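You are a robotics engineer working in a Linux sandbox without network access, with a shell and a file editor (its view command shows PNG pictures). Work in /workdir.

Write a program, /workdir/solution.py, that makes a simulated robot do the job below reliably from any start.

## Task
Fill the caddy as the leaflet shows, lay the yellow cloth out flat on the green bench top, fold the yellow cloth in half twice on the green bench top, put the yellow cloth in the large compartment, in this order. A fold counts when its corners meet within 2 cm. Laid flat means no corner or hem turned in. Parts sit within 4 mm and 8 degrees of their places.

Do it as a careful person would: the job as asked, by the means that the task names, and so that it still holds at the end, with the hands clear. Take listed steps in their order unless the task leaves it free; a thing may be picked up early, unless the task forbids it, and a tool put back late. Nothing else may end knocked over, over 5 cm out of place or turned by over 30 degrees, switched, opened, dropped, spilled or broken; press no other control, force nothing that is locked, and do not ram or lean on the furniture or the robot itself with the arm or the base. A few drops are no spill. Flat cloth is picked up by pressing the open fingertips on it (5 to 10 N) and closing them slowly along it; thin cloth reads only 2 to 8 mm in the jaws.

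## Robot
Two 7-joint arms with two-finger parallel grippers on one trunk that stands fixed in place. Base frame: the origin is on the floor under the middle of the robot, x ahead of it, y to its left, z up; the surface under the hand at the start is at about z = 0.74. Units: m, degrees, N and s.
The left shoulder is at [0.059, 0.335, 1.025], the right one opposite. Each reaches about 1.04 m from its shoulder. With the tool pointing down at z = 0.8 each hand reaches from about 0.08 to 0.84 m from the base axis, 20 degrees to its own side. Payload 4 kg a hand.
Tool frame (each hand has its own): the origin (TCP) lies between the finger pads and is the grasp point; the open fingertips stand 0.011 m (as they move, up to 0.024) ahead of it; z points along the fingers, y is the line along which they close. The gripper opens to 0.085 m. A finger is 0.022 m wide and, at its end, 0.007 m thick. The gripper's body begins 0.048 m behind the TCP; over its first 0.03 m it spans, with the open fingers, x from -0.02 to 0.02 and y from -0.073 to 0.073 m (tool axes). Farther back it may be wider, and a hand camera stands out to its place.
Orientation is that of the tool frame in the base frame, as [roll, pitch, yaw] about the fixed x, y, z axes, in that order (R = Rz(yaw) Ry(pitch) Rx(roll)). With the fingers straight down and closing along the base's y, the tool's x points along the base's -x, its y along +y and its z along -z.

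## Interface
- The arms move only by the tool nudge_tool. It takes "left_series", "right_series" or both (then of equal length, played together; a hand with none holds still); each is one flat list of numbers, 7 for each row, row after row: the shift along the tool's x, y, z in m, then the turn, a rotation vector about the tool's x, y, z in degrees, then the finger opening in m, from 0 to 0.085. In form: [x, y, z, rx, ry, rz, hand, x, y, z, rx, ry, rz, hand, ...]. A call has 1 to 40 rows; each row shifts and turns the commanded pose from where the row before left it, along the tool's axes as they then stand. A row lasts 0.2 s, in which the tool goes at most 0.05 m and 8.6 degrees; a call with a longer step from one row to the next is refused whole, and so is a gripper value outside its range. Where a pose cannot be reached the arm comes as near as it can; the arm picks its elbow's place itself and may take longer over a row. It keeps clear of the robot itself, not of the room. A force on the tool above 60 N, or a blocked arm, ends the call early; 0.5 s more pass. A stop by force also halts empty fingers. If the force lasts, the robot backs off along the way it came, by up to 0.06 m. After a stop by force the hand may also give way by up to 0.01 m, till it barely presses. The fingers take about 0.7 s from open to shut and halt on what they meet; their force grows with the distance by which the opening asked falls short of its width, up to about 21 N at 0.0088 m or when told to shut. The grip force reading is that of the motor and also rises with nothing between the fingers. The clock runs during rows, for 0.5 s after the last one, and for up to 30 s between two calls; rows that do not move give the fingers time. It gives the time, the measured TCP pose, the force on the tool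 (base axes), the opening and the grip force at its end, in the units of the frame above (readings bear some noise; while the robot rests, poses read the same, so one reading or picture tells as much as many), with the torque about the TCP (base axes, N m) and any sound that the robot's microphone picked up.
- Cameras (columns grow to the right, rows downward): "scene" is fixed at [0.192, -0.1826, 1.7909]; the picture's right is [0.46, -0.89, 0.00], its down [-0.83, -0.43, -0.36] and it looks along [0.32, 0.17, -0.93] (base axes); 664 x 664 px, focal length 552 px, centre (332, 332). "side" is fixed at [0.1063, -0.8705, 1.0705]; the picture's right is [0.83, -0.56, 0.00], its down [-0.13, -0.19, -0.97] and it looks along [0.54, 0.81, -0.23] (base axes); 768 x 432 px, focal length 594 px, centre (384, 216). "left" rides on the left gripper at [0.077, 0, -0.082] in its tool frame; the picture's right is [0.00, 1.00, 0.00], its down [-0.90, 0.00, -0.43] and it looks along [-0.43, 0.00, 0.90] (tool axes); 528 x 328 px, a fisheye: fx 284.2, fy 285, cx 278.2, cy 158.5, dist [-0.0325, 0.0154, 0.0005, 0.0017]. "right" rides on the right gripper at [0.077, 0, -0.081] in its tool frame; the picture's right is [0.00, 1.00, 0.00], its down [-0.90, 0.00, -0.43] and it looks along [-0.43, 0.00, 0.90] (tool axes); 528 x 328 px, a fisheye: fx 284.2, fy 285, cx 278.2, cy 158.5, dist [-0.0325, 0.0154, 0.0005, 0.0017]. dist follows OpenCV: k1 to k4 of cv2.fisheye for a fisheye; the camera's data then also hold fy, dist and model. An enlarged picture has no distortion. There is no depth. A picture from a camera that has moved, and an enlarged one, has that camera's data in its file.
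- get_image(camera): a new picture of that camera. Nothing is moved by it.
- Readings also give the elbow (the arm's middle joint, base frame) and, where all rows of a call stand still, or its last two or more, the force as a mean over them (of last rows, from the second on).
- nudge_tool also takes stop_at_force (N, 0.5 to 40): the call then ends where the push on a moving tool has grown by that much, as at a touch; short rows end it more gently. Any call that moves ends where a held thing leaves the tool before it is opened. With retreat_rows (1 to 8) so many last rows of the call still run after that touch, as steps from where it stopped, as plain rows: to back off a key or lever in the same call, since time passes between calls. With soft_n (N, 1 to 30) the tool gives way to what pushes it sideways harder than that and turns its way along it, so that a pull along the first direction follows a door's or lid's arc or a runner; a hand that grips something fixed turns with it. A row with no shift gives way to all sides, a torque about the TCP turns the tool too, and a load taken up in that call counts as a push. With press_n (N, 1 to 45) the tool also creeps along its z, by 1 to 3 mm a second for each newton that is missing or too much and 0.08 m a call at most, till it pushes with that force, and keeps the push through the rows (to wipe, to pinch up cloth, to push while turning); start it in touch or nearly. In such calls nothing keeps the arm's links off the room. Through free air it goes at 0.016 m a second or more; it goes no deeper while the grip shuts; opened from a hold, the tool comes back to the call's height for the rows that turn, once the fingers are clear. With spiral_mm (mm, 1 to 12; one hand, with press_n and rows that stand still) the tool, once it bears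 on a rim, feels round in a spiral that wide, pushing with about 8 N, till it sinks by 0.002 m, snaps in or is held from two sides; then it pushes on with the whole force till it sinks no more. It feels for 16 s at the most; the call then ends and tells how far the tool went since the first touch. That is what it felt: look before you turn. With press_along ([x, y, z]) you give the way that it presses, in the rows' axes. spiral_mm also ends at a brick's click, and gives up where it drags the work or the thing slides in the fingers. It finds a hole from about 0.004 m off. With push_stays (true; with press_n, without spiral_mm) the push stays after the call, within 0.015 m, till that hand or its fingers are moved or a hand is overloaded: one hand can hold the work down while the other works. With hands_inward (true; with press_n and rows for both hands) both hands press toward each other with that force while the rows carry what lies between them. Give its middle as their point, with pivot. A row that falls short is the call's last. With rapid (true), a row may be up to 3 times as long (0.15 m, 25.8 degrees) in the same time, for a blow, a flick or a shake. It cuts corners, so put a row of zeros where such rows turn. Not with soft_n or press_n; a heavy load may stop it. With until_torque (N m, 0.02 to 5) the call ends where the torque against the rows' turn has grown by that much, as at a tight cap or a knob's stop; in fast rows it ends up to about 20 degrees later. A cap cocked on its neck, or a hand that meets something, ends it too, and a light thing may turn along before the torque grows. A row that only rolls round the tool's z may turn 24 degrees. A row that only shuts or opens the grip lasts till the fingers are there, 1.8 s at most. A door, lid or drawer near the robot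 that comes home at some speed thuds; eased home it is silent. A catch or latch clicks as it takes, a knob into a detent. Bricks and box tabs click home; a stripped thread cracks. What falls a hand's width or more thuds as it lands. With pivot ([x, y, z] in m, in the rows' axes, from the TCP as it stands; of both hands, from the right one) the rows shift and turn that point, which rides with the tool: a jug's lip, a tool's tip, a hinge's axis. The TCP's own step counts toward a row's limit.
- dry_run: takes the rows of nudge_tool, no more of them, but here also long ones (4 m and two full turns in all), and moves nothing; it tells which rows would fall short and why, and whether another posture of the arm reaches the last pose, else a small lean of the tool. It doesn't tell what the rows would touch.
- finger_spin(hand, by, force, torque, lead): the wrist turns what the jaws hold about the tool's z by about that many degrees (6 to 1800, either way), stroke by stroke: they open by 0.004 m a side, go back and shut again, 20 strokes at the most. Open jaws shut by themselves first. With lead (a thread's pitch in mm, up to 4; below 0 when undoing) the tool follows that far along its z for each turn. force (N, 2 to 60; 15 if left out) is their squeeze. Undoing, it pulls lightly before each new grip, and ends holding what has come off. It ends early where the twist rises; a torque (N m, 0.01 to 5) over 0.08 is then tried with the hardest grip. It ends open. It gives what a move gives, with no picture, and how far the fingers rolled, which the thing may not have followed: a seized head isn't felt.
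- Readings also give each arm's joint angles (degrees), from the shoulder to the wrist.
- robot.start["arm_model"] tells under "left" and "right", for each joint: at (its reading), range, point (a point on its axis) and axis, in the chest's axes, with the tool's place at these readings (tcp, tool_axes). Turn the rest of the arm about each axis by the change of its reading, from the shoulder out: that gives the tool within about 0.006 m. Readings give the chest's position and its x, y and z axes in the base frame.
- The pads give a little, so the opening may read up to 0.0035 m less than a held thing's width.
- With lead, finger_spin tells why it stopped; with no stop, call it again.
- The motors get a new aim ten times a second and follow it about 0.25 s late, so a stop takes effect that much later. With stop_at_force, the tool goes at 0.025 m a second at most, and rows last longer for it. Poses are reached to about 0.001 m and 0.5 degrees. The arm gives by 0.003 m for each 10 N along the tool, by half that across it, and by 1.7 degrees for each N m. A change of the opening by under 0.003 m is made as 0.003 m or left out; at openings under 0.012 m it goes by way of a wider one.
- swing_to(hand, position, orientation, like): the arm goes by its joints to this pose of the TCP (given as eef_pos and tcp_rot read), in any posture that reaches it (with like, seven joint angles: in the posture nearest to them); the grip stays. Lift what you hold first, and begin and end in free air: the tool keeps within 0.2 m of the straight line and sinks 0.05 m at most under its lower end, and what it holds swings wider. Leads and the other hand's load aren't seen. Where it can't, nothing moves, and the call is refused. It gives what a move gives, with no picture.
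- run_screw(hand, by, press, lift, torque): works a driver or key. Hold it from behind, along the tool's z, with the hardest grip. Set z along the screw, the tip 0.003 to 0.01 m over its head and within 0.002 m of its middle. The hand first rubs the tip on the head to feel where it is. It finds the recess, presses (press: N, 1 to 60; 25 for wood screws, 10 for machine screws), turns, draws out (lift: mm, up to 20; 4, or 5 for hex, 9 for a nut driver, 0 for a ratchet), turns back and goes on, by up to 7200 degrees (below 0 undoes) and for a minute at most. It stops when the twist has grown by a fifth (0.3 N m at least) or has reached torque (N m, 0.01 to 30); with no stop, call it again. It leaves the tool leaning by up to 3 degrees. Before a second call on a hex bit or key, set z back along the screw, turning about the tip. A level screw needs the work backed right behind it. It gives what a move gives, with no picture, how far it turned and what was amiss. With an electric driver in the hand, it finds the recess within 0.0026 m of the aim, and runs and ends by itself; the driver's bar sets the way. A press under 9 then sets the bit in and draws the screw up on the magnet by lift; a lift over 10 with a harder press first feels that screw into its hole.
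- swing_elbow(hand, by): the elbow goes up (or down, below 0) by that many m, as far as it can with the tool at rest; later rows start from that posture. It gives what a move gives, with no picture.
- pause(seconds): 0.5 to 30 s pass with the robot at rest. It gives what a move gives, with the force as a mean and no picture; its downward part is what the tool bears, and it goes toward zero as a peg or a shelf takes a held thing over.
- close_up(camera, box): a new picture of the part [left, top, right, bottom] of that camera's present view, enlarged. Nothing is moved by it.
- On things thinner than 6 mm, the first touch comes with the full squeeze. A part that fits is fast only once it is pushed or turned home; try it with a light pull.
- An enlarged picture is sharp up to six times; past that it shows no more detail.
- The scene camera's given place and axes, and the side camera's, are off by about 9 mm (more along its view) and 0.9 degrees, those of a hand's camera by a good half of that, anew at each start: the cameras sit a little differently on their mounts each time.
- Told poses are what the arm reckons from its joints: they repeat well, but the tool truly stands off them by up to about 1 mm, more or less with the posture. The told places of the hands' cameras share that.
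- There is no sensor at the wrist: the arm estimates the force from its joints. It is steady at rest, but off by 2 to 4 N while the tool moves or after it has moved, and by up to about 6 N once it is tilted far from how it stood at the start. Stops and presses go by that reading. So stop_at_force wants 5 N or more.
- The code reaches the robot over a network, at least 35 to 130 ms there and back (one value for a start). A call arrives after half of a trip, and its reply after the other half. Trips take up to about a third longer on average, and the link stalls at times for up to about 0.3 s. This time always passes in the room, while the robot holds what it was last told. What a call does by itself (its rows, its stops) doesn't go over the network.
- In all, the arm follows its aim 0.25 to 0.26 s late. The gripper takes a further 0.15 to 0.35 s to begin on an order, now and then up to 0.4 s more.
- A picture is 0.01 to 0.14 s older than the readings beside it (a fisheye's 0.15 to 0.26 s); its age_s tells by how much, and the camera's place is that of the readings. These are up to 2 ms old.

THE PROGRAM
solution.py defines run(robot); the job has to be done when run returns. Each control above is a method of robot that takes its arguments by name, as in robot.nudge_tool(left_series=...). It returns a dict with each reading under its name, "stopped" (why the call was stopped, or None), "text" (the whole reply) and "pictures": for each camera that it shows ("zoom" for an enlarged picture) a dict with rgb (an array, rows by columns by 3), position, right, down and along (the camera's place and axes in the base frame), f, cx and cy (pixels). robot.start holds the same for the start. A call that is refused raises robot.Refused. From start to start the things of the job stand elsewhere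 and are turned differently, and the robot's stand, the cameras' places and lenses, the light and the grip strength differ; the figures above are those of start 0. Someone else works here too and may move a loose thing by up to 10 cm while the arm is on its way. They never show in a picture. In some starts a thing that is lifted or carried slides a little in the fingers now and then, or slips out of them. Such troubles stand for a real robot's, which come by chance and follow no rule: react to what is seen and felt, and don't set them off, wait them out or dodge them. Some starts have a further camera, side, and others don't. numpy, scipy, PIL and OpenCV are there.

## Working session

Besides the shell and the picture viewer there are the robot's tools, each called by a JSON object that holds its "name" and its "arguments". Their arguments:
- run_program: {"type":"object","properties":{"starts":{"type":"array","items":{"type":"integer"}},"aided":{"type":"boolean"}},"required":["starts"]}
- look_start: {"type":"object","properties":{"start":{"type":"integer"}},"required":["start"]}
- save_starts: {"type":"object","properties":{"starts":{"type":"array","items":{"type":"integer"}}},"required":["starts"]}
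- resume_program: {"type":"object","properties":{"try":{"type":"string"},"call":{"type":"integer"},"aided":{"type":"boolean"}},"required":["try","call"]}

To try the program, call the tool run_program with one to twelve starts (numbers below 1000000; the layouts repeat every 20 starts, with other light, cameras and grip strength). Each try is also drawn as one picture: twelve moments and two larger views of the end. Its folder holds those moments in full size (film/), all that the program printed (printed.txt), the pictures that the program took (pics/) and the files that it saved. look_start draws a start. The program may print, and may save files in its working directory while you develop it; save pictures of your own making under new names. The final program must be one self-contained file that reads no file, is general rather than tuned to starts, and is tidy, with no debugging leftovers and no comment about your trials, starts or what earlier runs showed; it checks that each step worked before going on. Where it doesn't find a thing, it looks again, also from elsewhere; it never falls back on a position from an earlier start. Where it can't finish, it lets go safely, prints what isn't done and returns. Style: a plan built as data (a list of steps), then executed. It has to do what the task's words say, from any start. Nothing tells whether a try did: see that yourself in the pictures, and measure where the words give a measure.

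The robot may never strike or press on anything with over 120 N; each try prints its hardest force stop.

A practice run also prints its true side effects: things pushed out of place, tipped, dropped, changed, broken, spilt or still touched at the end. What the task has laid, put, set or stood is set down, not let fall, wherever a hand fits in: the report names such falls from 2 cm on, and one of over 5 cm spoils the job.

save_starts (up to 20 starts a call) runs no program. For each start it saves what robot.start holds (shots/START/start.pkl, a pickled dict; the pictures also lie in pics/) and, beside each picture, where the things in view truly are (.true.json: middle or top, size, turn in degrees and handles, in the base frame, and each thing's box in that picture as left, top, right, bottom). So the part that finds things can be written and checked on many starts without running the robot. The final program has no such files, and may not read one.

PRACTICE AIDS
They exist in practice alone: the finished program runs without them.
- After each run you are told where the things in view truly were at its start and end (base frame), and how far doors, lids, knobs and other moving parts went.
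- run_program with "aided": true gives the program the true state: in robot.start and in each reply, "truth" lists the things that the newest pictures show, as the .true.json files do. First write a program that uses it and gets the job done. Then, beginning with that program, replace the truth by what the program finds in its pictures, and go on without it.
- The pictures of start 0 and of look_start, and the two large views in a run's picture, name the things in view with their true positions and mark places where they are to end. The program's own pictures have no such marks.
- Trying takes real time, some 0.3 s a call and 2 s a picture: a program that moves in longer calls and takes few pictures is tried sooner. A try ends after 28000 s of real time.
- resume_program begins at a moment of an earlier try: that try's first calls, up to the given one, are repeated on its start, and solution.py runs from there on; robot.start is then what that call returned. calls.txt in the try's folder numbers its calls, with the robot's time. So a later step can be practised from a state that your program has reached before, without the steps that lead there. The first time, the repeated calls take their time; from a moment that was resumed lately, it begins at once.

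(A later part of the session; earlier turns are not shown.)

```bash
cd /workdir; cat dev/src/80_cloth.py; cat dev/src/90_plan.py
```

```text
# ---------------------------------------------------------------- spreading, folding and stowing the cloth

TRAIL = Lay(hang=0.36, width=0.2, run=0.4, roll=20, low=0.01, sway=0.03, face=-1)
SPREAD = Lay(hang=0.275, width=CLOTH_SIDE, run=0.245, roll=12, low=0.008, skim=0.08, sway=0.05, face=-1)
FIRST_FOLD = Lay(hang=0.125, width=CLOTH_SIDE, run=0.125, roll=38, low=0.013, skim=0.1)
SECOND_FOLD = Lay(hang=0.128, width=CLOTH_SIDE / 2, run=0.125, roll=38, low=0.016, skim=0.1, brush=0.09)
STOW = Lay(hang=0.135, width=CLOTH_SIDE / 2, run=0.21, roll=13, low=0.013, floor=CADDY_FLOOR - BENCH, clear=0.07)
CORNER_GAP = CLOTH_SIDE - np.sqrt(2) * NIP_DEPTH


class Spoilt(Exception):
    """The cloth has to be laid out anew."""


class Folder:
    """Spreads the cloth, folds it and puts it into the caddy."""

    GOES = 30

    def __init__(self, place):
        self.place, self.rig, self.bench = place, place.rig, place.bench
        self.planner = Planner(place)
        self.dice = np.random.default_rng(0)
        self.home = self.find_home()
        chart = self.bench.cloth.chart
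        self.where = Spot(np.median(chart.points[self.bench.cloth.gap(chart.points) < 0], axis=0), 90.0)
        self.sheet, self.trail, self.layers = None, toward(0), 0

    def find_home(self):
        """The middle of the roomiest place on the bench that is handy for both arms."""
        grid = block(np.arange(0.35, 0.7, 0.01), np.arange(-0.2, 0.4, 0.01), [0.0])[:, :2]
        room = np.minimum(self.planner.room(grid), self.bench.inset(grid))
        return grid[np.argmin(length(grid - (0.5, 0.05)) + 3 * np.maximum(0.22 - room, 0))]

    # ---- looking

    def see(self):
        """The cloth as it lies now."""
        arm = self.rig.left if self.where.xy[1] > -0.05 else self.rig.right
        heading = min((self.where.yaw + 90, self.where.yaw - 90), key=lambda h: abs(wrap(h - arm.aim.heading)))
        views, target = [], self.where.xy
        for _ in range(4):
            views.append(self.place.look_at(arm, at_height(target, BENCH), 0.46, heading, None))
            sheet = self.outline(views, 0.45, 0.002)
            if sheet is None:
                raise Mishap("it is not where it was")
            pixels = views[-1].project(at_height(sheet.line, BENCH))
            box = np.clip([pixels.min(0) - 16, pixels.max(0) + 16], 0, views[-1].rgb.shape[1::-1])
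            views[-1:] = [self.place.eyes[arm].look(box.ravel()), views[-1]]
            self.where = sheet.spot
            if not len(sheet.unseen):
                break
            target = (sheet.spot.xy + sheet.unseen.mean(0)) / 2
        self.sheet = self.outline(views, 0.26, 0.001)
        note(self,self.sheet)
        return self.sheet

    def outline(self, views, reach, cell):
        chart = Chart(views, BENCH + 0.003, self.where.xy, reach, cell)
        lines = chart.outlines(is_yellow(chart))
        return Sheet(chart, lines[0]) if lines and area(lines[0]) > 0.004 else None

    def has_moved(self, sheet, arms):
        """Whether the hands' cameras show the cloth anywhere else than where it was seen."""
        chart = Chart([self.place.eyes[arm].look(None) for arm in arms], BENCH + 0.003, self.where.xy, 0.3, 0.002)
        gaps = sheet.patch.gap(chart.points)
        astray = (is_green(chart) & (gaps < -0.007)) | (is_yellow(chart) & (gaps > 0.03))
        log('  astray',int(astray.sum()*4))
        return astray.sum() * chart.cell ** 2 > 0.0006

    # ---- handling

    def come_over(self, holds, opening):
        """Brings the hands over their Nips."""
        for arm in set(self.place.arms) - {hold.arm for hold in holds}:
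            self.place.park(arm)
        sheet, self.sheet = self.sheet, None
        for hold in sorted(holds, key=lambda hold: length(hold.arm.aim.pos[:2] - self.where.xy)):
            pose = hold.on_bench(0.06, opening)
            self.place.reach(hold.arm, pose, opening=opening, speed=0.24, still=2)
            if length(hold.arm.pose.pos - pose.pos) > 0.01:
                raise Mishap(f"the {hold.arm.side} hand did not get there")
        if self.layers and self.has_moved(sheet, [hold.arm for hold in holds]):
            raise Mishap("it is not where it was")

    def stroke(self, holds, openings):
        """Puts the fingertips down and runs them through these openings."""
        press = holds[0].nip.press
        height, options = (0.006, {"press_n": press}) if press else (0.003, {})
        self.rig.move({hold.arm: [hold.on_bench(height, openings[0])] for hold in holds}, speed=0.15)
        asked = [openings[0]] * 3 + list(openings) + [openings[-1]] * 2
        reached = [openings[0]] * 5 + list(openings)
        self.rig.play({hold.arm: [(hold.on_bench(height, now), next_) for now, next_ in zip(reached, asked)]
                       for hold in holds}, **options)

    @staticmethod
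    def holding(move):
        return all(hold.nip.wad[0] < hold.arm.width < hold.nip.wad[1] for hold in move.holds)

    def run(self, *keys, **options):
        """Runs the hands through key poses; cloth that leaves the fingers does not keep them from the last one."""
        stopped = self.rig.move({arm: [poses[arm] for poses in keys] for arm in keys[0]}, short=True, **options)
        if stopped and "left the tool" in stopped:
            stopped = self.rig.move({arm: [pose] for arm, pose in keys[-1].items()}, short=True, **options)
        miss=max(length(arm.pose.pos-pose.pos) for arm,pose in keys[-1].items())
        if (stopped or miss>0.01) and "stop_at_force" not in options: log('STOPPED',stopped,round(miss,3))
        return stopped

    def take(self, move):
        """Pinches the cloth up and lifts it a little."""
        span = move.holds[0].nip.span
        self.come_over(move.holds, span)
        self.stroke(move.holds, np.linspace(span, 0.0, int(span / 0.0065) + 2))
        w=[h.arm.width for h in move.holds]
        self.rig.play({hold.arm: [(hold.arm.aim.shifted(0.001 * min(row, 6) * UP), 0.0) for row in range(1, 9)]
                       for hold in move.holds})
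        v=[h.arm.width for h in move.holds]
        if self.holding(move):
            self.run(move.rising()[0], speed=0.1)
        log('  lifted',w,v,[h.arm.width for h in move.holds])
        if not self.holding(move):
            self.run({hold.arm: hold.on_bench(0.012) for hold in move.holds}, speed=0.1)
            self.rig.grip({hold.arm: 0.03 for hold in move.holds}, 3)
            self.run({hold.arm: hold.on_bench(0.08) for hold in move.holds})
            raise Mishap("the fingers did not get hold of it")

    def tauten(self, move, gap):
        """Draws the hands apart till the cloth is taut, to this gap at most; returns the Move with the gap reached."""
        stopped = self.run(replace(move, gap=gap).poses(move.lay.head), speed=0.03, stop_at_force=6)
        tips = [hold.arm.pose.pos + fingertip(0.0) * hold.arm.pose.axes[:, 2] for hold in move.holds]
        log('  taut',bool(stopped),round(move.gap,3),round(length(tips[0]-tips[1]),3))
        return replace(move, gap=min(length(tips[0] - tips[1]) - 0.004 * bool(stopped), gap))

    def lay(self, move):
        """Lays the hanging cloth along its lane and lets go of it."""
        lay = move.lay
        self.run(*map(move.poses, lay.course), speed=0.1, still=1)
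        log('  laid',[h.arm.width for h in move.holds],*[h.arm.force.round() for h in move.holds])
        held, (back, aside, low, sag, roll) = self.holding(move), lay.course[-1]
        rise = abs(toward(roll)[1]) * 0.55
        keys = [move.poses((back, aside, low + rise * now, sag, roll), now) for now in (0, 0, 0.008, 0.016, 0.024)]
        self.rig.play({arm: [(poses[arm], opening) for poses, opening in zip(keys, (0.008, 0.016, 0.024, 0.024, 0.024))]
                       for arm in keys[0]})
        self.run(*(move.poses(stage, 0.024) for stage in lay.parting), speed=0.1)
        self.where = Spot(move.lane.place([lay.hang / 2 - 0.01, 0.0]), move.lane.yaw + 90 * (lay.width > lay.hang))
        self.trail = toward(move.lane.yaw)
        if not held:
            raise Mishap("it slipped out of the fingers")

    def perform(self, move, gap=0.0):
        log('move',[(h.arm.side,h.facing,h.pitch,h.nip.point.round(3).tolist()) for h in move.holds],round(move.gap,3),move.lane.xy,round(move.lane.yaw),'face',move.lay.face)
        MOVES.append((len(SHOTS),[(h.nip.point,h.nip.inward) for h in move.holds],move.lane.xy,move.lane.yaw))
        self.take(move)
        self.run(*move.rising()[1:], speed=0.15, still=2)
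        if gap > move.gap + 0.002:
            move = self.tauten(move, gap)
        self.lay(move)

    # ---- spreading

    def pairs(self, sheet):
        """Pairs of Nips worth lifting the cloth by: (worth, left Nip, right Nip, gap to draw them out to)."""
        corners = [corner for corner in sheet.corners if corner.trust > 0.15]
        for one, other in itertools.permutations(corners, 2):
            chord = one.tip - other.tip
            body = unit(-across(chord))
            if (sheet.line.mean(0) - one.tip) @ body > 0 and 0.19 < length(chord) < CLOTH_SIDE + 0.012:
                square = min(one.inward @ unit(body - unit(chord)), other.inward @ unit(body + unit(chord)))
                joined = square > 0.94 and length(chord) > 0.255
                worth = np.sqrt(one.trust * other.trust) * (1.0 + length(chord) if joined else 0.6)
                yield worth, Nip.at_corner(one, -45), Nip.at_corner(other, 45), CORNER_GAP + 0.003
        for corner, way in itertools.product(corners, (1, -1)):
            run = min(sheet.straight(corner, way) - 0.02, 0.25)
            if run > 0.16:
                nips = (Nip.at_corner(corner, -45 * way), Nip.at_hem(*sheet.hem_point(corner, way, run)))
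                yield (0.8 * corner.trust * run / CLOTH_SIDE, *nips[::way], 0.0)

    def hang_out(self, sheet):
        """Lifts the cloth by two promising places and lays it out again; tells whether there are any."""
        options = [(worth * weight * self.dice.uniform(0.85, 1.0), face, *rest) for worth, *rest in self.pairs(sheet)
                   for face, weight in ((-1, 1.0), (1, 0.5 if sheet.cover > 0.8 else 0.8)) if worth > 0.2]
        for worth, face, left, right, gap in sorted(options, key=lambda option: -option[0])[:10]:
            span = min(length(left.point - right.point), CORNER_GAP)
            move = self.planner.move((left, right), span, replace(SPREAD, face=face), self.home)
            if move is not None:
                log('pair',round(worth,2),'hem' if gap==0 else '')
                self.perform(move, gap)
                return True
            log('  no move for',round(worth,2),face)
        return False

    def toss(self, sheet):
        """Lifts the cloth by one of its sharpest corners and trails it over the bench."""
        corners = sorted(sheet.corners, key=lambda corner: corner.angle - 20 * corner.trust + self.dice.uniform(0, 25))
        for corner, face in itertools.product(corners, (-1, 1)):
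            move = self.planner.move((Nip.at_corner(corner),), 0.0, replace(TRAIL, face=face), self.home)
            if move is not None:
                log('toss',round(corner.angle),round(corner.trust,2))
                return self.perform(move)
        self.fetch(sheet)

    def fetch(self, sheet):
        """Lifts the cloth wherever a hand can, on the bench or in the large compartment, and trails it over the bench."""
        points = sheet.chart.points[::10, ::10].reshape(-1, 2)
        inside = self.bench.compartment_room(points)
        ease = np.minimum(np.maximum(inside, self.planner.room(points)) - 0.04, -sheet.patch.gap(points))
        for k in np.argsort(-ease * self.dice.uniform(0.5, 1.0, len(ease)))[:min(12, np.sum(ease > 0.005))]:
            nip = Nip(points[k], toward(self.dice.uniform(0, 360)), span=0.06, still=0.0, floor=STOW.floor * (inside[k] > 0))
            move = self.planner.move((nip,), 0.0, replace(TRAIL, hang=0.26, run=0.3, clear=0.07), self.home)
            if move is not None:
                log('fetch')
                return self.perform(move)
        raise Trouble("no hand can take the cloth up")

    def wipe(self, lacks):
        """Strokes the cloth out toward one or two Lacks, which flattens ridges and what is turned up there."""
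        nips = [Nip(lack.point + min(0.058 + lack.depth, 0.082) * lack.inward, lack.inward, span=0.084, roll=-2, press=7)
                for lack in lacks]
        for choice in [nips] + [[nip] for nip in nips]:
            for crew in self.planner.crews(choice)[:1]:
                holds = [hold for hold, _ in crew]
                log('wipe',[(h.arm.side,h.pitch,h.nip.point.round(3).tolist()) for h in holds])
                MOVES.append((len(SHOTS),[(h.nip.point,h.nip.inward) for h in holds],holds[0].nip.point,0))
                self.come_over(holds, 0.0)
                self.stroke(holds, np.linspace(0.0, 0.084, 11))
                self.run({hold.arm: hold.on_bench(0.06, 0.084) for hold in holds})
                return True
        return False

    def spread(self):
        covers, shortfall, self.layers = [], np.inf, 0
        for go in range(self.GOES):
            try:
                sheet = self.see()
                lacks = [lack for lack in sheet.lacks((CLOTH_SIDE, CLOTH_SIDE)) if lack.depth > 0.007 + 0.0001 * go]
                if not lacks:
                    return
                before, shortfall = shortfall, sum(lack.depth - 0.004 for lack in lacks)
                if sheet.cover > 0.86 and lacks[0].depth < 0.04 and shortfall < 0.8 * before and self.wipe(lacks[:2]):
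                    continue
                covers, shortfall = covers + [sheet.cover], np.inf
                stuck = len(covers) > 2 and max(covers[-2:]) < min(covers[-3] + 0.05, 0.75)
                if stuck or sheet.cover < 0.33 or not self.hang_out(sheet):
                    covers = []
                    self.toss(sheet)
            except Mishap as mishap:
                print(f"cloth: {mishap}")
                log('MISHAP',mishap)
        raise Trouble("the cloth does not come to lie flat")

    # ---- folding

    def expect(self, layers):
        """Looks at the cloth, which should lie neatly in so many layers."""
        sheet = self.sheet if self.sheet is not None else self.see()
        size = CLOTH_SIDE * np.array({1: (1, 1), 2: (1, 0.5), 4: (0.5, 0.5)}[layers])
        lack = sheet.lacks(size)[0].depth
        log('expect',layers,((sheet.size-size)*1000).round(),round(lack*1000))
        if np.max(np.abs(sheet.size - size)) > 0.02 or lack > 0.016:
            raise Spoilt("it does not lie as it should")
        self.layers = layers
        return sheet

    def fold(self, layers):
        """Pinches the cloth of so many layers up along its middle and lays it down doubled."""
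        spot, options = self.expect(layers).spot, []
        lay, hands, turns = (FIRST_FOLD, 2, (0, 90, 180, 270)) if layers == 1 else (SECOND_FOLD, 1, (0, 180))
        for trail in (toward(spot.yaw + turn) for turn in turns):
            gap, middle = (hands - 1) * (CLOTH_SIDE - 0.037), spot.xy + 0.002 * trail
            nips = [Nip(middle + side * gap / 2 * across(trail), trail, span=0.07, still=0.0) for side in (1, -1)]
            brushed = replace(lay, brush=np.copysign(lay.brush, cross2(trail, self.trail)))
            options += filter(None, [self.planner.move(nips[:hands], gap * 1.023, brushed, self.home)])
        if not options:
            raise Trouble("the hands cannot reach the cloth's middle")
        move = min(options, key=lambda move: sum(abs(hold.pitch) for hold in move.holds)
                   + abs(wrap(move.lane.yaw - bearing(move.holds[0].nip.inward))) / 10)
        log('fold',layers,'along last trail',round(move.holds[0].nip.inward@self.trail,1))
        self.perform(move)
        self.expect(2 * layers)

    # ---- stowing

    def stow(self):
        """Takes the folded cloth by its spine and draws it over a wall into the large compartment."""
        sheet, caddy = self.expect(4), self.bench.caddy
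        inward = max((toward(sheet.spot.yaw + turn) for turn in (0, 90, 180, 270)), key=lambda way: way @ self.trail)
        spine = sheet.spot.xy + inward * np.quantile((sheet.line - sheet.spot.xy) @ inward, 0.08)
        nip = Nip(spine + 0.028 * inward, inward, wad=(0.0026, 0.008), roll=30, press=0)
        middle = caddy.place(COMPARTMENT[0])
        lanes = [Spot(middle - 0.068 * toward(caddy.yaw + turn), caddy.yaw + turn) for turn in (0, 180, 90)]
        lanes = [(cost, lane) for cost, lane in zip((0, 0, 0.5), lanes) if self.bench.leaflet.gap(lane.place(STOW.head[:2])) > 0.035]
        move = self.planner.move((nip,), 0.0, STOW, lanes=lanes)
        if move is None:
            raise Trouble("no hand can bring the cloth to the caddy")
        self.perform(move)
        self.expect(4)
# ---------------------------------------------------------------- the plan

class Job:
    """The robot at its bench, with the helpers that the steps of the plan call on."""

    def __init__(self, robot):
        self.place = Workplace(robot)

    @cached_property
    def filler(self):
        return Filler(self.place)

    @cached_property
    def folder(self):
        return Folder(self.place)


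@dataclass(frozen=True)
class Step:
    name: str
    act: Callable
    goes: int = 1           # how often it is tried in a row


LAY_FLAT = Step("lay the cloth out flat", lambda job: job.folder.spread())
PLAN = [
    Step("look over the bench", lambda job: job.place.get_ready()),
    *(Step(f"put the {part.name} in its place", lambda job, part=part: job.filler.fit(part)) for part in PARTS),
    LAY_FLAT,
    Step("fold the cloth in half", lambda job: job.folder.fold(layers=1), goes=4),
    Step("fold the cloth in half again", lambda job: job.folder.fold(layers=2), goes=4),
    Step("put the cloth in the large compartment", lambda job: job.folder.stow(), goes=6),
    Step("take the hands clear", lambda job: [job.place.park(arm) for arm in job.place.arms]),
]
FRESH_STARTS = 1


def carry_out(job, step):
    for _ in range(step.goes):
        try:
            return step.act(job)
        except Mishap as mishap:
            print(f"{step.name}: {mishap}")
            log('MISHAP',step.name,mishap)
    raise Trouble("it went amiss time and again")


def run(robot):
    robot=Spy(robot)
    job, index, fresh_starts = Job(robot), 0, 0
    try:
        while index < len(PLAN):
            try:
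                log('STEP',PLAN[index].name,robot.n)
                carry_out(job, PLAN[index])
                index += 1
            except Spoilt as reason:
                print(f"{PLAN[index].name}: {reason}")
                log('SPOILT',reason)
                fresh_starts += 1
                if fresh_starts > FRESH_STARTS:
                    raise Trouble("the cloth came out wrong time and again") from reason
                index = PLAN.index(LAY_FLAT)
        log('DONE')
    except (Trouble, robot.Refused) as trouble:
        log('TROUBLE',trouble)
        print(f"Stopped: {trouble}. Not done: " + "; ".join(step.name for step in PLAN[index:]))
    except Exception:
        import traceback; log(traceback.format_exc())
    finally: save_shots()
```

```bash
cd /workdir; cat dev/src/20_camera.py dev/src/30_sight.py dev/src/50_workplace.py
```

```text
# ---------------------------------------------------------------- cameras

class View:
    """A picture with its camera; `mount` corrects the told pose (shift and turn, in the camera's axes)."""

    def __init__(self, picture, mount=np.zeros(6)):
        self.picture = picture
        self.rgb = picture["rgb"]
        told = np.array([picture["right"], picture["down"], picture["along"]]).T
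        left, _, right = np.linalg.svd(told)
        self.told_axes, self.told_origin = left @ right, np.array(picture["position"], float)
        self.focal = np.array([picture["f"], picture.get("fy", picture["f"])])
        self.centre = np.array([picture["cx"], picture["cy"]]) - 0.5
        self.fisheye = picture.get("dist") if picture.get("model") == "fisheye" else None
        self.remount(mount)

    def remount(self, mount):
        self.origin = self.told_origin + self.told_axes @ mount[:3]
        self.axes = self.told_axes @ turn_matrix(mount[3:])
        return self

    def _stretch(self, angle):
        return 1 + sum(k * angle ** (2 * n + 2) for n, k in enumerate(self.fisheye))

    def project(self, points):
        local = (np.asarray(points) - self.origin) @ self.axes
        flat = local[..., :2] / np.maximum(local[..., 2:], 1e-3)
        if self.fisheye is not None:
            radius = length(flat)[..., None] + 1e-9
            angle = np.arctan(radius)
            flat = flat * angle * self._stretch(angle) / radius
        return flat * self.focal + self.centre

    def rays(self, pixels):
        flat = (np.asarray(pixels, float) - self.centre) / self.focal
        if self.fisheye is not None:
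            radius = length(flat)[..., None] + 1e-9
            angle = radius
            for _ in range(5):
                angle = radius / self._stretch(angle)
            flat = flat * np.tan(angle) / radius
        return at_height(flat, 1.0) @ self.axes.T

    def on_level(self, pixels, z):
        rays = self.rays(pixels)
        return self.origin + rays * (z - self.origin[2]) / np.minimum(rays[..., 2:], -1e-3)

    def contains(self, pixels, border=3):
        size = np.array(self.rgb.shape[1::-1])
        return np.all((pixels >= border) & (pixels <= size - 1 - border), axis=-1)


def sample(image, pixels):
    """Bilinear samples of an image at (column, row) positions."""
    flat = np.asarray(pixels, np.float32).reshape(-1, 2)
    padded = np.resize(flat, (-(-len(flat) // 512), 512, 2))
    values = cv2.remap(image, padded, None, cv2.INTER_LINEAR, borderMode=cv2.BORDER_CONSTANT)
    return values.reshape(-1, *image.shape[2:])[:len(flat)].reshape(np.shape(pixels)[:-1] + image.shape[2:])


def snap_to_edges(view, image, points, tangents, inward, reach):
    """Finds, near each model point, the step up of `image` toward `inward`.

    Returns the pixels found, the picture's normals there and the steepness of each step.
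    """
    pixels = view.project(points)
    along = unit(view.project(points + 1e-3 * tangents) - pixels)
    normals = across(along)
    normals *= np.sign(np.sum(normals * (view.project(points + 1e-3 * inward) - pixels), -1))[:, None]
    offsets = np.arange(-np.ceil(reach) - 2, np.ceil(reach) + 2.1, 0.5)
    grid = pixels[:, None] + offsets[:, None] * normals[:, None]
    profiles = np.mean([sample(image, grid + slide * along[:, None]) for slide in (-2, -1, 0, 1, 2)], axis=0)
    slope = ndimage.gaussian_filter1d(profiles, 1.3, axis=1, order=1, mode="nearest")
    peaks = (slope >= np.roll(slope, 1, 1)) & (slope >= np.roll(slope, -1, 1)) & (np.abs(offsets) <= reach)
    best = np.argmax(np.where(peaks, slope, 0) * np.exp(-0.5 * (offsets / reach) ** 2), axis=1)
    best = np.clip(best, 1, len(offsets) - 2)
    rows = np.arange(len(points))
    before, top, after = (slope[rows, best + k] for k in (-1, 0, 1))
    fine = np.clip(0.25 * (before - after) / np.minimum(before - 2 * top + after, -1e-9), -0.5, 0.5)
    seen = peaks[rows, best] & view.contains(grid[:, 0]) & view.contains(grid[:, -1])
    return pixels + (offsets[best] + fine)[:, None] * normals, normals, np.where(seen, 2 * top, 0.0)
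def align(pairings, guess, moved, reach, stiffness=0.0):
    """Refines parameters so that model edges fall on the edges found.

    `pairings` holds (view, model points, pixels, normals, weights); `moved(x, view, points)` projects the model.
    Returns the parameters and how far each edge point is still off.
    """
    def misses(x):
        return np.concatenate([np.sum((moved(x, view, points) - pixels) * normals, -1) * weights
                               for view, points, pixels, normals, weights in pairings])

    result = least_squares(lambda x: np.concatenate([misses(x), (x - guess) * np.maximum(stiffness, 1e-3)]), guess,
                           loss="cauchy", f_scale=max(0.4, reach / 6), x_scale=0.01, max_nfev=15)
    return result.x, np.abs(misses(result.x))


CAMERA_PLACE = np.array([0.077, 0.0, -0.081])
CAMERA_AXES = {"right": [0.0, 1.0, 0.0], "down": [-0.9028, 0.0, -0.4301], "along": [-0.4301, 0.0, 0.9028]}
MIDDLE_BOX = (130, 0, 426, 296)
FINGER_BOXES = {-1: (70, 180, 218, 328), 1: (338, 180, 486, 328)}
# Edges of the wide open finger pad on the tool's +y side: two ends in mm, the brighter side, samples.
PAD_EDGES = (
    ((10.89, 44.40, -24.32), (11.07, 44.31, 5.68), (0, 1, 0), 16),
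    ((10.89, 49.54, -24.32), (11.01, 49.44, -4.32), (0, -1, 0), 10),
    ((10.88, 45.20, -25.88), (10.88, 48.20, -25.88), (0, 0, 1), 6),
    ((-11.11, 42.80, -24.18), (-10.94, 42.79, 4.82), (0, -1, 0), 16),
    ((-5.90, 42.50, 10.79), (6.10, 42.49, 10.71), (0, -1, 0), 8),
)


def edge_model(edges):
    """Points, tangents and brighter sides along straight edges that are given in mm."""
    rows = [(point / 1000, unit(np.subtract(end, start)), bright)
            for start, end, bright, count in edges for point in np.linspace(start, end, count)]
    return np.array(rows).transpose(1, 0, 2)


def find_mount(pictures):
    """How a hand camera sits on its mount, from pictures [(side of the finger, picture)] of its own pads."""
    shots = []
    for side, picture in pictures:
        view = View({**picture, **CAMERA_AXES, "position": CAMERA_PLACE})
        shots.append((view, 16 * np.sqrt(view.rgb.astype(np.float32).mean(-1)), edge_model(PAD_EDGES) * [1, side, 1]))
    shifts = block(*(np.arange(-span, span, step) for span, step in ((0.012, 8e-4), (0.012, 8e-4), (0.022, 0.002))))
    scores = 0.0
    for view, image, (points, tangents, bright) in shots:
        soft, pixels = cv2.GaussianBlur(image, (0, 0), 2.5), view.project(points)
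        normals = across(unit(view.project(points + 1e-3 * tangents) - pixels))
        normals *= 4 * np.sign(np.sum(normals * (view.project(points + 1e-3 * bright) - pixels), -1))[:, None]
        moved = view.project(points - (shifts @ view.axes.T)[:, None])
        scores = scores + np.clip(sample(soft, moved + normals) - sample(soft, moved - normals), -25, 25).sum(1)
    mount = np.concatenate([shifts[np.argmax(scores)], np.zeros(3)])
    for reach in (10, 6, 3, 2):
        pairings = []
        for view, image, model in shots:
            pixels, normals, steps = snap_to_edges(view.remount(mount), image, *model, reach)
            pairings.append((view, model[0], pixels, normals, steps > 2))
        mount, _ = align(pairings, mount, lambda x, view, points: view.remount(x).project(points), reach, 20.0)
    return mount


def hand_blocks(opening):
    """Convex lumps, in the tool frame, that cover the fingers and the gripper's body."""
    half, tip = opening / 2, fingertip(opening)
    yield block((-0.032, 0.032), (-0.04, 0.04), (-0.075, -0.067))
    for mirror in ([1, 1, 1], [1, -1, 1]):
        pad = block((-0.012, 0.012), (half - 0.001, half + 0.008), (tip - 0.04, tip + 0.001))
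        back = block((-0.012, 0.012), (half, half + 0.016), (tip - 0.045, tip - 0.009))
        knuckle = block((-0.015, 0.015), (half - 0.002, half + 0.034), (tip - 0.06, tip - 0.038))
        root = block((-0.02, 0.02), (0.002, 0.05), (-0.07,))
        yield from (np.vstack([pad, back]) * mirror, np.vstack([knuckle, root]) * mirror)


class HandView(View):
    """A hand camera's view: `tint` has its colours as shares of the bench's green, `clear` is 0 on the hand."""

    def __init__(self, picture, mount, green, pose, lumps):
        super().__init__({**picture, "position": pose.pos + pose.axes @ CAMERA_PLACE}, mount)
        self.tint = (self.rgb + np.float32(4)) / green
        self.clear = np.ones(self.rgb.shape[:2], np.float32)
        for lump in lumps:
            outline = cv2.convexHull(np.int32(np.round(self.project(pose.pos + lump @ pose.axes.T))))
            cv2.fillConvexPoly(self.clear, outline, 0.0)

    def sees(self, points):
        pixels, ahead = self.project(points), unit(points - self.origin) @ self.axes[:, 2]
        return self.contains(pixels) & (sample(self.clear, pixels) > 0.99) & (ahead > 0.3)

    def redness(self, green_weight):
        return self.tint[..., 0] - green_weight * self.tint[..., 1]

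    def green_at(self, points):
        tint = sample(self.tint, self.project(points))
        return tint[..., 0] < 1.16 * tint[..., 1]


class Eye:
    """A hand's camera."""

    def __init__(self, rig, arm):
        self.robot, self.arm = rig.robot, arm
        self.mount, self.green = np.zeros(6), None

    def picture(self, box=None):
        if box is None:
            return self.robot.get_image(camera=self.arm.side)["pictures"][self.arm.side]
        return self.robot.close_up(camera=self.arm.side, box=[float(v) for v in box])["pictures"]["zoom"]

    def finger_pictures(self):
        return [(side, self.picture(box)) for side, box in FINGER_BOXES.items()]

    def calibrate(self, finger_pictures, bench_pictures):
        self.mount = find_mount(finger_pictures)
        colours = np.concatenate([cv2.blur(picture["rgb"], (3, 3)).reshape(-1, 3) for picture in bench_pictures])
        green = (colours[:, 1] > 1.1 * colours[:, 0]) & (colours[:, 1] > 1.05 * colours[:, 2]) & (colours[:, 1] > 40)
        if green.mean() < 0.03:
            raise Trouble("the green bench top is not in sight")
        self.green = np.median(colours[green], axis=0).astype(np.float32) + 4

    def view(self, picture, pose, opening, held=()):
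        return HandView(picture, self.mount, self.green, pose, [*hand_blocks(opening), *held])

    def look(self, box=MIDDLE_BOX, held=()):
        return self.view(self.picture(box), self.arm.pose, self.arm.width, held)


def viewing_pose(target, distance, heading, pitch=0.0):
    """The pose in which the hand's camera has the target in the middle of the free part of its picture."""
    pose = Pose(np.zeros(3), heading, lean_toward(toward(heading), pitch))
    return pose.shifted(target - pose.axes @ (distance * unit([-0.3, 0.0, 0.95]) + CAMERA_PLACE))


class Chart:
    """Views laid onto a level plane, each cell from the view that shows it best; columns run along x.

    `red` and `blue` are log ratios to green and `light` is the log brightness; all are zero on the bare bench.
    """

    def __init__(self, views, z, centre, reach, cell):
        self.cell, self.corner = cell, np.asarray(centre)[:2] - reach
        columns, rows = np.int32(np.broadcast_to(reach, 2) * 2 / cell) + 1
        self.points = self.corner + cell * np.dstack(np.meshgrid(np.arange(columns), np.arange(rows)))
        self.tint = np.ones((rows, columns, 3), np.float32)
        best, points = np.zeros((rows, columns)), at_height(self.points, z)
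        for view in views:
            merit = unit(view.origin - points)[..., 2] * view.sees(points) * view.focal[0] ** 0.1
            soft = cv2.GaussianBlur(view.tint, (0, 0), max(0.5, 0.4 * cell * view.focal[0] / (view.origin[2] - z)))
            self.tint[merit > best] = sample(soft, view.project(points))[merit > best]
            best = np.maximum(best, merit)
        self.seen = best > 0
        self.red, self.blue, self.light = self.tones(0.7)

    def tones(self, blur):
        red, green, blue = np.log(cv2.GaussianBlur(self.tint, (0, 0), blur) + 1e-3).transpose(2, 0, 1)
        return red - green, blue - green, green

    def cells(self, points):
        return (np.asarray(points)[..., :2] - self.corner) / self.cell

    def read(self, layer, points):
        return sample(np.float32(layer), self.cells(points))

    def outlines(self, mask):
        """The outlines of a mask's patches in base coordinates, the largest first."""
        found, _ = cv2.findContours(np.uint8(mask), cv2.RETR_EXTERNAL, cv2.CHAIN_APPROX_NONE)
        return [self.corner + self.cell * line[:, 0] for line in sorted(found, key=cv2.contourArea, reverse=True)]

    def filled(self, outline):
        return cv2.fillPoly(np.zeros(self.seen.shape, np.uint8), [np.int32(np.round(self.cells(outline)))], 1) > 0

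    def gaps(self, mask):
        """The distance from each cell to the mask, below zero inside it."""
        outside, inside = (cv2.distanceTransform(np.uint8(part), cv2.DIST_L2, 5) for part in (~mask, mask))
        return np.clip(outside - inside, -2000, 2000) * self.cell

    def opened(self, mask, width):
        size = int(width / self.cell) | 1
        disc = cv2.getStructuringElement(cv2.MORPH_ELLIPSE, (size, size))
        return cv2.morphologyEx(np.uint8(mask), cv2.MORPH_OPEN, disc) > 0

    def best_fit(self, inside, around, size, margin, step):
        """The score and Spot of the rectangle with the most `inside` evidence in it and `around` evidence about it."""
        half = int((np.hypot(*size[:2]) / 2 + margin[1]) / self.cell) + 1
        offsets = self.cell * np.dstack(np.meshgrid(*[np.arange(-half, half + 1)] * 2))
        best = (-np.inf, None)
        for yaw in np.arange(0, 180, step):
            gap = Spot(np.zeros(2), yaw).gap(offsets, size)
            zones = ((inside, gap < 0), (around, (gap > margin[0]) & (gap < margin[1])))
            score = sum(cv2.filter2D(np.float32(evidence), -1, np.float32(zone / zone.sum()),
                                     borderType=cv2.BORDER_CONSTANT) for evidence, zone in zones)
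            peak = np.unravel_index(np.argmax(score), score.shape)
            if score[peak] > best[0]:
                best = (float(score[peak]), Spot(self.points[peak], float(yaw)))
        return best


def hull(points):
    return cv2.convexHull(np.float32(points))[:, 0].astype(float)


def area(outline):
    return cv2.contourArea(np.float32(outline))
# ---------------------------------------------------------------- the arms at the bench

CRUISE = BENCH + 0.13


class Workplace:
    """The arms, their cameras and what these have shown of the bench."""

    def __init__(self, robot):
        self.rig = Rig(robot)
        self.arms = list(self.rig.arms.values())
        self.eyes = {arm: Eye(self.rig, arm) for arm in self.arms}
        self.bench = None

    @staticmethod
    def stations(arm, shift=(0.0, 0.0)):
        """Poses from which an arm sees its half of the bench, the inner one first."""
        targets = [at_height(np.add((0.5, arm.sign * y), shift), BENCH) for y in (0.16, 0.5)]
        return [viewing_pose(target, 0.47, arm.sign * 90, -16) for target in targets]

    def reach(self, arm, pose, **options):
        """Takes an empty hand to a pose, by the joints where rows cannot get it there."""
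        if any(map(arm.can_run, arm.routes(pose, CRUISE))):
            stopped = self.rig.travel(arm, pose, CRUISE, **options)
        elif (joints := arm.posture(pose, 3)) is None:
            raise Mishap(f"the {arm.side} arm does not reach {np.round(pose.pos, 3)}")
        else:
            self.rig.go(arm, arm.raised(arm.aim, CRUISE), **options)
            stopped = self.rig.swing(arm, pose, joints)
        if stopped:
            raise Mishap(f"the {arm.side} arm was stopped on its way: {stopped}")

    def park(self, arm):
        home = Pose(arm.around(arm.sign * 47, 0.40, 1.02), arm.sign * 110)
        if length(arm.aim.pos - home.pos) > 0.02:
            self.reach(arm, home, speed=0.24)

    def get_ready(self):
        """Brings the arms into a known posture, calibrates their cameras and finds everything on the bench."""
        views = []
        for arm in self.arms:
            outer = self.stations(arm)[1]
            self.rig.swing(arm, outer, arm.posture(outer))
        for arm, eye in self.eyes.items():
            shots, fingers = [], []
            for pose in self.stations(arm):
                self.reach(arm, pose, opening=WIDE_OPEN, still=3)
                shots.append((eye.picture(), arm.pose, arm.width))
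                fingers += eye.finger_pictures()
            eye.calibrate(fingers, [shot[0] for shot in shots])
            views += [eye.view(*shot) for shot in shots]
        self.bench = Bench(views)
        for arm in self.arms:
            arm.room = self.bench.hand_room

    def survey(self, parts, shift=(0.0, 0.0)):
        """Looks over the whole bench again."""
        views = []
        for arm, eye in self.eyes.items():
            self.park(self.rig.other(arm))
            for pose in self.stations(arm, shift):
                self.reach(arm, pose, opening=WIDE_OPEN, still=3, speed=0.24)
                views.append(eye.look(None))
        self.bench.update(views, parts)
        return views

    def viewpoint(self, arm, target, distance, heading):
        """A pose from which an arm sees a target from above, with about this heading, or None."""
        options = itertools.product((0, 30, -30, 60, -60, 90, -90, 135, -135, 180), (0, -15, 12, 24, 36))
        for turn, pitch in sorted(options, key=lambda option: abs(option[0]) / 6 + abs(option[1] + 5)):
            pose = viewing_pose(target, distance, heading + turn, pitch)
            if arm.posture(pose, 10) is not None:
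                return pose
        return None

    def look_at(self, arm, target, distance, heading, box=MIDDLE_BOX):
        pose = self.viewpoint(arm, target, distance, heading)
        if pose is None:
            raise Trouble(f"the {arm.side} hand cannot get a view of {np.round(target, 2)}")
        self.park(self.rig.other(arm))
        self.reach(arm, pose, opening=WIDE_OPEN, still=3, speed=0.24)
        return self.eyes[arm].look(box)
```

```bash
cd /workdir; cat dev/src/40_things.py dev/src/70_sheet.py
```

```text
# ---------------------------------------------------------------- the things of the job

def likeness(chart, colour, blur=0.0025):
    """How like a colour (red, blue, light) each cell is, from 0 to 1."""
    tones = np.minimum(np.dstack(chart.tones(blur / chart.cell)), (0.85, 1.0, 1.0))
    return np.exp(-0.5 * np.sum(((tones - colour) / (0.15, 0.11, 0.5)) ** 2, -1)) * chart.seen


def is_green(chart):
    return chart.seen & (chart.red < 0.13) & (np.abs(chart.blue) < 0.13)


def is_yellow(chart):
    """The cloth: deep yellow, with the paler sheen that borders on it."""
    deep = chart.opened(chart.seen & (chart.blue < -0.5) & (chart.red > 0.2), 0.005)
    return (chart.gaps(deep) < 0.008) & chart.seen & (chart.red > 0.2) & (chart.blue < -0.27) if deep.any() else deep


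CADDY_SIZE = (0.22774, 0.34374)
CADDY_WALL = 0.00574
CADDY_FLOOR = BENCH + 0.006
CADDY_TOP = BENCH + 0.030
CADDY_WOOD = (0.51, -0.19, -0.1)
COMPARTMENT = (np.array([0.0, 0.0585]), (0.212, 0.210))


def wall_edges(inset):
    """The top edges of the caddy's walls, outer (inset 0) or inner, with the side on which the wall's top lies."""
    x, y = np.multiply(CADDY_SIZE, 500) - inset * 1000
    z, turn = CADDY_TOP * 1000, 1 if inset else -1
    return edge_model([edge for s in (1, -1) for edge in (
        ((s * x, 10 - y, z), (s * x, y - 10, z), (s * turn, 0, 0), 40),
        ((10 - x, s * y, z), (x - 10, s * y, z), (0, s * turn, 0), 26))])


def spot_of(x):
    return Spot(x[:2], np.degrees(x[2]))


def shows_caddy(views, spot):
    """Whether the side walls and the end walls both show where they should, with the green bench beyond them."""
    points, tangents, inward = wall_edges(0.0)
    ends, seen, found = np.abs(tangents[:, 0]) > 0.5, 0, 0
    points, tangents, inward = spot.place(points), tangents @ spin(spot.yaw).T, inward @ spin(spot.yaw).T
    for view in views:
        pixels, _, steps = snap_to_edges(view, view.redness(0.5), points, tangents, inward, 2)
        beyond = view.green_at(points - 0.005 * inward) | view.green_at(at_height(points - 0.006 * inward, BENCH))
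        seen = seen + view.sees(points)
        found = found + (view.sees(points) & beyond & (steps > 0.03) & (length(pixels - view.project(points)) < 1.2))
    return all(found[walls].sum() >= max(6, 0.4 * seen[walls].sum()) for walls in (ends, ~ends))


def fit_caddy(views, spot, reaches=(8, 6, 3, 2)):
    """The caddy's place from the edges of its walls' tops, or None if they are not there."""
    x = np.array([*spot.xy, np.radians(spot.yaw)])
    for reach in reaches:
        model = wall_edges(0.0) if reach > 5 else np.hstack([wall_edges(0.0), wall_edges(CADDY_WALL)])
        spot, pairings = spot_of(x), []
        for view in views:
            image = view.redness(1.0 if reach > 5 else 0.5)
            tangents, inward = model[1:] @ spin(spot.yaw).T
            pixels, normals, steps = snap_to_edges(view, image, spot.place(model[0]), tangents, inward, reach)
            good = (steps > 0.03) & view.sees(spot.place(model[0]))
            pairings.append((view, model[0][good], pixels[good], normals[good], 1.0))
        x, _ = align(pairings, x, lambda x, view, points: view.project(spot_of(x).place(points)), reach)
    return spot_of(x) if shows_caddy(views, spot_of(x)) else None


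def find_caddy(views, centre, reach, leaflet):
    """The caddy's Spot, turned so that its pockets lie toward -y, or None."""
    chart = Chart(views, CADDY_TOP, centre, reach, 0.004)
    wood = likeness(chart, CADDY_WOOD) * (leaflet.gap(chart.points) > 0)
    score, spot = chart.best_fit(wood, is_green(chart), CADDY_SIZE, (0.004, 0.025), 3)
    spot = fit_caddy(views, spot) if score > 1.0 else None
    if spot is None:
        return None
    floor = Chart(views, CADDY_FLOOR, spot.xy, 0.21, 0.001)
    lines = cv2.GaussianBlur(floor.light, (0, 0), 4) - floor.light
    half = block(np.arange(-0.08, 0.081, 0.002), np.arange(-0.15, -0.07, 0.002), [0.0])
    ends = [replace(spot, yaw=spot.yaw + turn) for turn in (0, 180)]
    return max(ends, key=lambda end: np.abs(floor.read(lines, end.place(half))).mean())


def rounded(size, radius, z):
    """Points round a rectangle with rounded corners, at a height."""
    rays = np.array([toward(angle) for angle in np.arange(7.5, 360, 15)])
    return at_height(np.sign(rays) * (np.asarray(size) / 2 - radius) + radius * rays, z)


@dataclass(frozen=True, eq=False)
class Part:
    """A part as the leaflet shows it. Its outline is that of a `body` with clean edges and of rough `bristles`."""
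    name: str
    size: tuple
    colour: tuple
    seat: tuple             # x, y and turn of its place in the caddy
    rim: float              # height of what it has to go between
    tips: float             # height of the fingertips above its foot when it is held
    gauge: float            # the opening when it is held
    body: tuple             # length, width, corner radius, lower and upper height
    bristles: tuple = ()

    @property
    def round(self):
        return self.size[0] == self.size[1]

    @property
    def shape(self):
        """Points of its convex outline, and the weight that each deserves in a fit."""
        solids = [(solid, weight) for solid, weight in ((self.body, 1.0), (self.bristles, 0.15)) if solid]
        rings = [(rounded(solid[:2], solid[2], z), weight) for solid, weight in solids for z in solid[3:]]
        return np.vstack([ring for ring, _ in rings]), np.repeat([weight for _, weight in rings], 24)

    def seat_in(self, caddy):
        return Spot(caddy.place(self.seat[:2]), caddy.yaw + self.seat[2])


DIVIDER = Part("divider", (0.214, 0.008, 0.036), (0.46, -0.01, -0.6), (0.0, -0.052, 0), 0.024, 0.016, 0.008,
               (0.214, 0.008, 0.001, 0.001, 0.0355))
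CREAM_BRUSH = Part("cream brush", (0.12, 0.035, 0.038), (0.41, -0.2, -0.4), (-0.030, -0.089, 0), 0.008, 0.026, 0.031,
                   (0.12, 0.035, 0.008, 0.003, 0.012), (0.110, 0.029, 0.002, 0.036))
BLACK_BRUSH = replace(CREAM_BRUSH, name="black brush", colour=(0.39, 0.06, -1.6), seat=(-0.030, -0.140, 0))
DAUBER = Part("dauber", (0.036, 0.036, 0.036), (0.58, -0.21, -0.87), (0.068, -0.089, 90), 0.008, 0.022, 0.031,
              (0.036, 0.036, 0.018, 0.001, 0.012), (0.031, 0.031, 0.0155, 0.035))
TIN = Part("red tin", (0.036, 0.036, 0.024), (0.85, 0.1, -0.4), (0.068, -0.140, 90), 0.008, 0.012, 0.0355,
           (0.036, 0.036, 0.018, 0.014, 0.022))
PARTS = (DIVIDER, CREAM_BRUSH, BLACK_BRUSH, DAUBER, TIN)


def silhouette(view, points, weights, placed):
    """Samples along a convex shape's outline in a view: points, placed tangents and weights."""
    pixels = view.project(placed)
    ring = cv2.convexHull(np.float32(pixels), returnPoints=False).ravel()
    rows = []
    for a, b in zip(ring, np.roll(ring, -1)):
        count = int(np.ceil(length(pixels[a] - pixels[b]) / 6))
        rows += [[*(points[a] + share * (points[b] - points[a])), *unit(placed[b] - placed[a]), min(weights[[a, b]])]
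                 for share in (np.arange(count) + 0.5) / count]
    rows = np.array(rows)
    return rows[:, :3], rows[:, 3:6], rows[:, 6]


def fit_outline(view, part, guess, place, reaches, stiffness=0.0):
    """Fits `place(x, points)` of a part to its outline against the green bench; returns x and the share that fits."""
    image, x = 0.7 * view.redness(1.4), np.array(guess, float)
    shape, trust = part.shape
    for reach in reaches:
        points, tangents, weights = silhouette(view, shape, trust, place(x, shape))
        placed = place(x, points)
        inward = np.cross(tangents, placed - view.origin)
        inward = unit(inward * np.sum(inward * (place(x, shape).mean(0) - placed), -1)[:, None])
        pixels, normals, steps = snap_to_edges(view, image, placed, tangents, inward, reach)
        seen = view.sees(placed)
        good = seen & (steps > 0.012)
        if good.sum() < 6:
            return x, 0.0
        pairing = (view, points[good], pixels[good], normals[good], weights[good] if reach < 8 else 1.0)
        x, misses = align([pairing], x, lambda x, view, points: view.project(place(x, points)), reach, stiffness)
    return x, np.sum(misses < 1.5) / seen.sum()


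def fit_part(view, part, spot, reaches=(14, 8, 4, 3)):
    """The Spot of a part that stands on the bench near a guess, and the share of its outline that fits."""
    x, share = fit_outline(view, part, [*spot.xy, np.radians(spot.yaw)],
                           lambda x, points: spot_of(x).place(points) + BENCH * UP, reaches, (0, 0, 1.0))
    return spot_of(x), share


LEAFLET_TOP = BENCH + 0.27


class Patch:
    """A flat outline on the bench, which may be empty."""

    def __init__(self, chart, mask):
        self.chart, self.gaps = chart, chart.gaps(mask) - 1.0

    def gap(self, points):
        return self.chart.read(self.gaps, points) + 1.0


class Bench:
    """What is known of the bench top and of the things on it."""

    def __init__(self, views):
        chart = Chart(views, BENCH, (0.62, 0.0), np.array([0.55, 0.9]), 0.003)
        greens = chart.outlines(chart.opened(is_green(chart), 0.012))
        if not greens or area(greens[0]) < 0.2:
            raise Trouble("the green bench top is not in sight")
        centre, self.size, yaw = cv2.minAreaRect(np.float32(np.vstack([g for g in greens if area(g) > 0.02])))
        self.top = Spot(np.array(centre), yaw)
        self.reach = np.abs(spin(yaw)[:2, :2]) @ self.size / 2 + 0.02
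        white = (chart.red > 0.15) & (chart.red < 0.45) & (chart.blue > 0.0) & (chart.light > -0.35)
        sheets = [line for line in chart.outlines(chart.opened(white & (self.inset(chart.points) > 0.015), 0.007))
                  if area(line) > 0.002]
        self.leaflet = Patch(chart, chart.filled(hull(np.vstack(sheets))) if sheets else np.zeros_like(white))
        self.caddy, self.cloth, self.spots = None, None, {}
        self.update(views, PARTS)

    def update(self, views, parts):
        """Finds the caddy, the cloth and these parts anew in views of the whole bench."""
        self.caddy = find_caddy(views, self.top.xy, self.reach, self.leaflet) if self.caddy is None else (
            fit_caddy(views, self.caddy) or find_caddy(views, self.top.xy, self.reach, self.leaflet))
        if self.caddy is None:
            raise Trouble("the caddy is not in sight")
        chart = Chart(views, BENCH + 0.01, self.top.xy, self.reach, 0.0025)
        self.cloth = Patch(chart, is_yellow(chart) & self.open_top(chart.points))
        self.spots = {}
        for part in parts:
            spot = self.search(views, part, self.top.xy, self.reach, 0.0025)
            if spot is not None:
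                self.spots[part] = spot

    def inset(self, points):
        """How far points lie within the bench's edges."""
        return -self.top.gap(points, self.size)

    def open_top(self, points):
        return (self.inset(points) > 0) & (self.leaflet.gap(points) > 0.004) & (self.caddy.gap(points, CADDY_SIZE) > 0)

    def room(self, points, but=None):
        """The distance from points to the nearest thing, leaving out one part or the cloth."""
        gaps = [self.leaflet.gap(points), self.caddy.gap(points, CADDY_SIZE)]
        gaps += [spot.gap(points, part.size) for part, spot in self.spots.items() if part is not but]
        return np.min(gaps + ([] if but is self.cloth else [self.cloth.gap(points)]), axis=0)

    def compartment_room(self, points):
        """How far points lie within the large compartment."""
        return -replace(self.caddy, xy=self.caddy.place(COMPARTMENT[0])).gap(points, COMPARTMENT[1])

    def hand_room(self, pose):
        """How far a hand in this pose keeps from the leaflet, which leans back."""
        centres, radii = pose.pos + HAND_BALLS[:, :3] @ pose.axes.T, HAND_BALLS[:, 3]
        gaps = self.leaflet.gap(centres - np.outer(centres[:, 2] - BENCH, [0.35, 0.0, 0.0]))
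        return float(np.min(np.maximum(gaps, centres[:, 2] - LEAFLET_TOP) - radii))

    def search(self, views, part, centre, reach, cell):
        """The Spot on the open bench top that looks most like a part, or None."""
        chart = Chart(views, BENCH + part.size[2] - 0.004, centre, reach, cell)
        like = likeness(chart, part.colour, 0.0025 if part.bristles else 0.001)
        like *= (self.inset(chart.points) > -0.02) & (self.leaflet.gap(chart.points) > 0) & ~is_yellow(chart)
        like *= self.caddy.gap(chart.points, CADDY_SIZE) > 0.002
        foreign = np.float32(~is_green(chart) & ~is_yellow(chart) & (self.inset(chart.points) > 0))
        core = np.maximum(np.subtract(part.size[:2], 0.01), 0.006)
        step = 180 if part.round else 3 if part is DIVIDER else 10
        score, spot = chart.best_fit(like, -0.6 * np.maximum(like, 0.7 * foreign), core, (0.014, 0.026), step)
        self.score = score
        return spot if score > 0.3 else None
# ---------------------------------------------------------------- the cloth as it is seen

CLOTH_SIDE = 0.293
STEP = 0.001


@dataclass(frozen=True)
class Corner:
    """A point of the outline; `trust` runs from 0 for a blunt bend to 1 for a crisp right angle."""
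    index: int
    tip: np.ndarray
    inward: np.ndarray
    angle: float
    trust: float


@dataclass(frozen=True)
class Lack:
    """A point that the cloth should reach and does not, by `depth`; `inward` leads from it to the cloth."""
    point: np.ndarray
    inward: np.ndarray
    depth: float


class Sheet:
    """The cloth's outline, as points one STEP apart that run anticlockwise."""

    def __init__(self, chart, line):
        self.chart = chart
        line = ndimage.gaussian_filter1d(line, 1.2, axis=0, mode="wrap")
        line = line if np.sum(cross2(line, np.roll(line, -1, 0))) > 0 else line[::-1]
        run = np.concatenate([[0.0], np.cumsum(length(np.diff(line, axis=0)))])
        self.line = np.stack([np.interp(np.arange(0, run[-1], STEP), run, values) for values in line.T], -1)
        self.patch = Patch(chart, chart.filled(self.line))
        self.cover = area(self.line) / CLOTH_SIDE ** 2
        centre, size, yaw = cv2.minAreaRect(np.float32(self.line))
        self.spot = Spot(np.array(centre), yaw if size[0] >= size[1] else yaw + 90)
        self.size = np.array([max(size), min(size)])
        self.unseen = self.line[chart.read(chart.gaps(~chart.seen), self.line) < 0.003]
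        self.corners = self.find_corners()

    def stretch(self, index, first, last):
        """The points from `first` to `last` metres along the outline, counted from an index."""
        steps = np.linspace(first, last, int(abs(last - first) / STEP) + 1) / STEP
        return self.line[(index + np.int32(np.round(steps))) % len(self.line)]

    def angles(self, reach):
        """The inner angle at each point, taken this far to both sides."""
        ahead, behind = (np.roll(self.line, way * int(reach / STEP), 0) - self.line for way in (-1, 1))
        return np.degrees(np.arctan2(cross2(ahead, behind), np.sum(ahead * behind, -1))) % 360

    def find_corners(self):
        near, far = self.angles(0.009), self.angles(0.028)
        sharp = near + far
        peaks = np.flatnonzero((sharp == ndimage.minimum_filter1d(sharp, 41, mode="wrap")) & (far < 145))
        corners = []
        for index in peaks:
            sides = [self.stretch(index, way * 0.004, way * 0.03) for way in (1, -1)]
            inward = unit(sum(unit(side[-1] - side[0]) for side in sides))
            trust = np.exp(-0.5 * (((far[index] - 93) / 16) ** 2 + ((near[index] - 100) / 20) ** 2))
            corners.append(Corner(index, self.line[index] - 0.0015 * inward, inward, far[index], float(trust)))
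        return corners

    def straight(self, corner, way):
        """How far the outline runs on from a corner before it bends off."""
        points = self.stretch(corner.index, 0.0, way * 1.1 * CLOTH_SIDE)
        onward = np.sum(unit(points[35:-20] - points[0]) * unit(points[55:] - points[35:-20]), -1)
        return STEP * (45 + np.argmax(np.append(onward < 0.9, True)))

    def hem_point(self, corner, way, run):
        """A point of the hem this far from a corner, and the way into the cloth there."""
        edge = self.stretch(corner.index, way * (run - 0.015), way * (run + 0.005))
        return edge[-6], way * across(unit(edge[-1] - edge[0]))

    def fitted(self, size):
        """The Spot of the rectangle of this size that holds the outline and follows most of it."""
        def misses(x):
            gaps = spot_of(x).gap(self.line[::3], size)
            return np.where(gaps > 0, 2 * gaps, gaps)
        start = [*self.spot.xy, np.radians(self.spot.yaw)]
        return spot_of(least_squares(misses, start, loss="soft_l1", f_scale=0.002, x_scale=0.01).x)

    def lacks(self, size):
        """Where the outline falls short of a rectangle's of this size, the worst place first."""
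        tips = self.fitted(size).place(np.multiply(size, [(-0.5, -0.5), (0.5, -0.5), (0.5, 0.5), (-0.5, 0.5)]))
        sides = list(zip(tips, np.roll(tips, -1, 0)))
        points = np.vstack([np.linspace(start, end, 20, endpoint=False) for start, end in sides])
        inwards = [toward(bearing(end - start) + (90 if k else 45)) for start, end in sides for k in range(20)]
        depths, nearest = cKDTree(self.line).query(points)
        depths *= self.patch.gap(points) > 0
        lacks = []
        for k in np.argsort(-depths - 0.003 * (np.arange(80) % 20 == 0)):
            if all(length(points[k] - lack.point) > 0.1 for lack in lacks):
                inward = unit(self.line[nearest[k]] - points[k] + 0.008 * inwards[k])
                lacks.append(Lack(points[k], inward, float(depths[k])))
        return lacks
```

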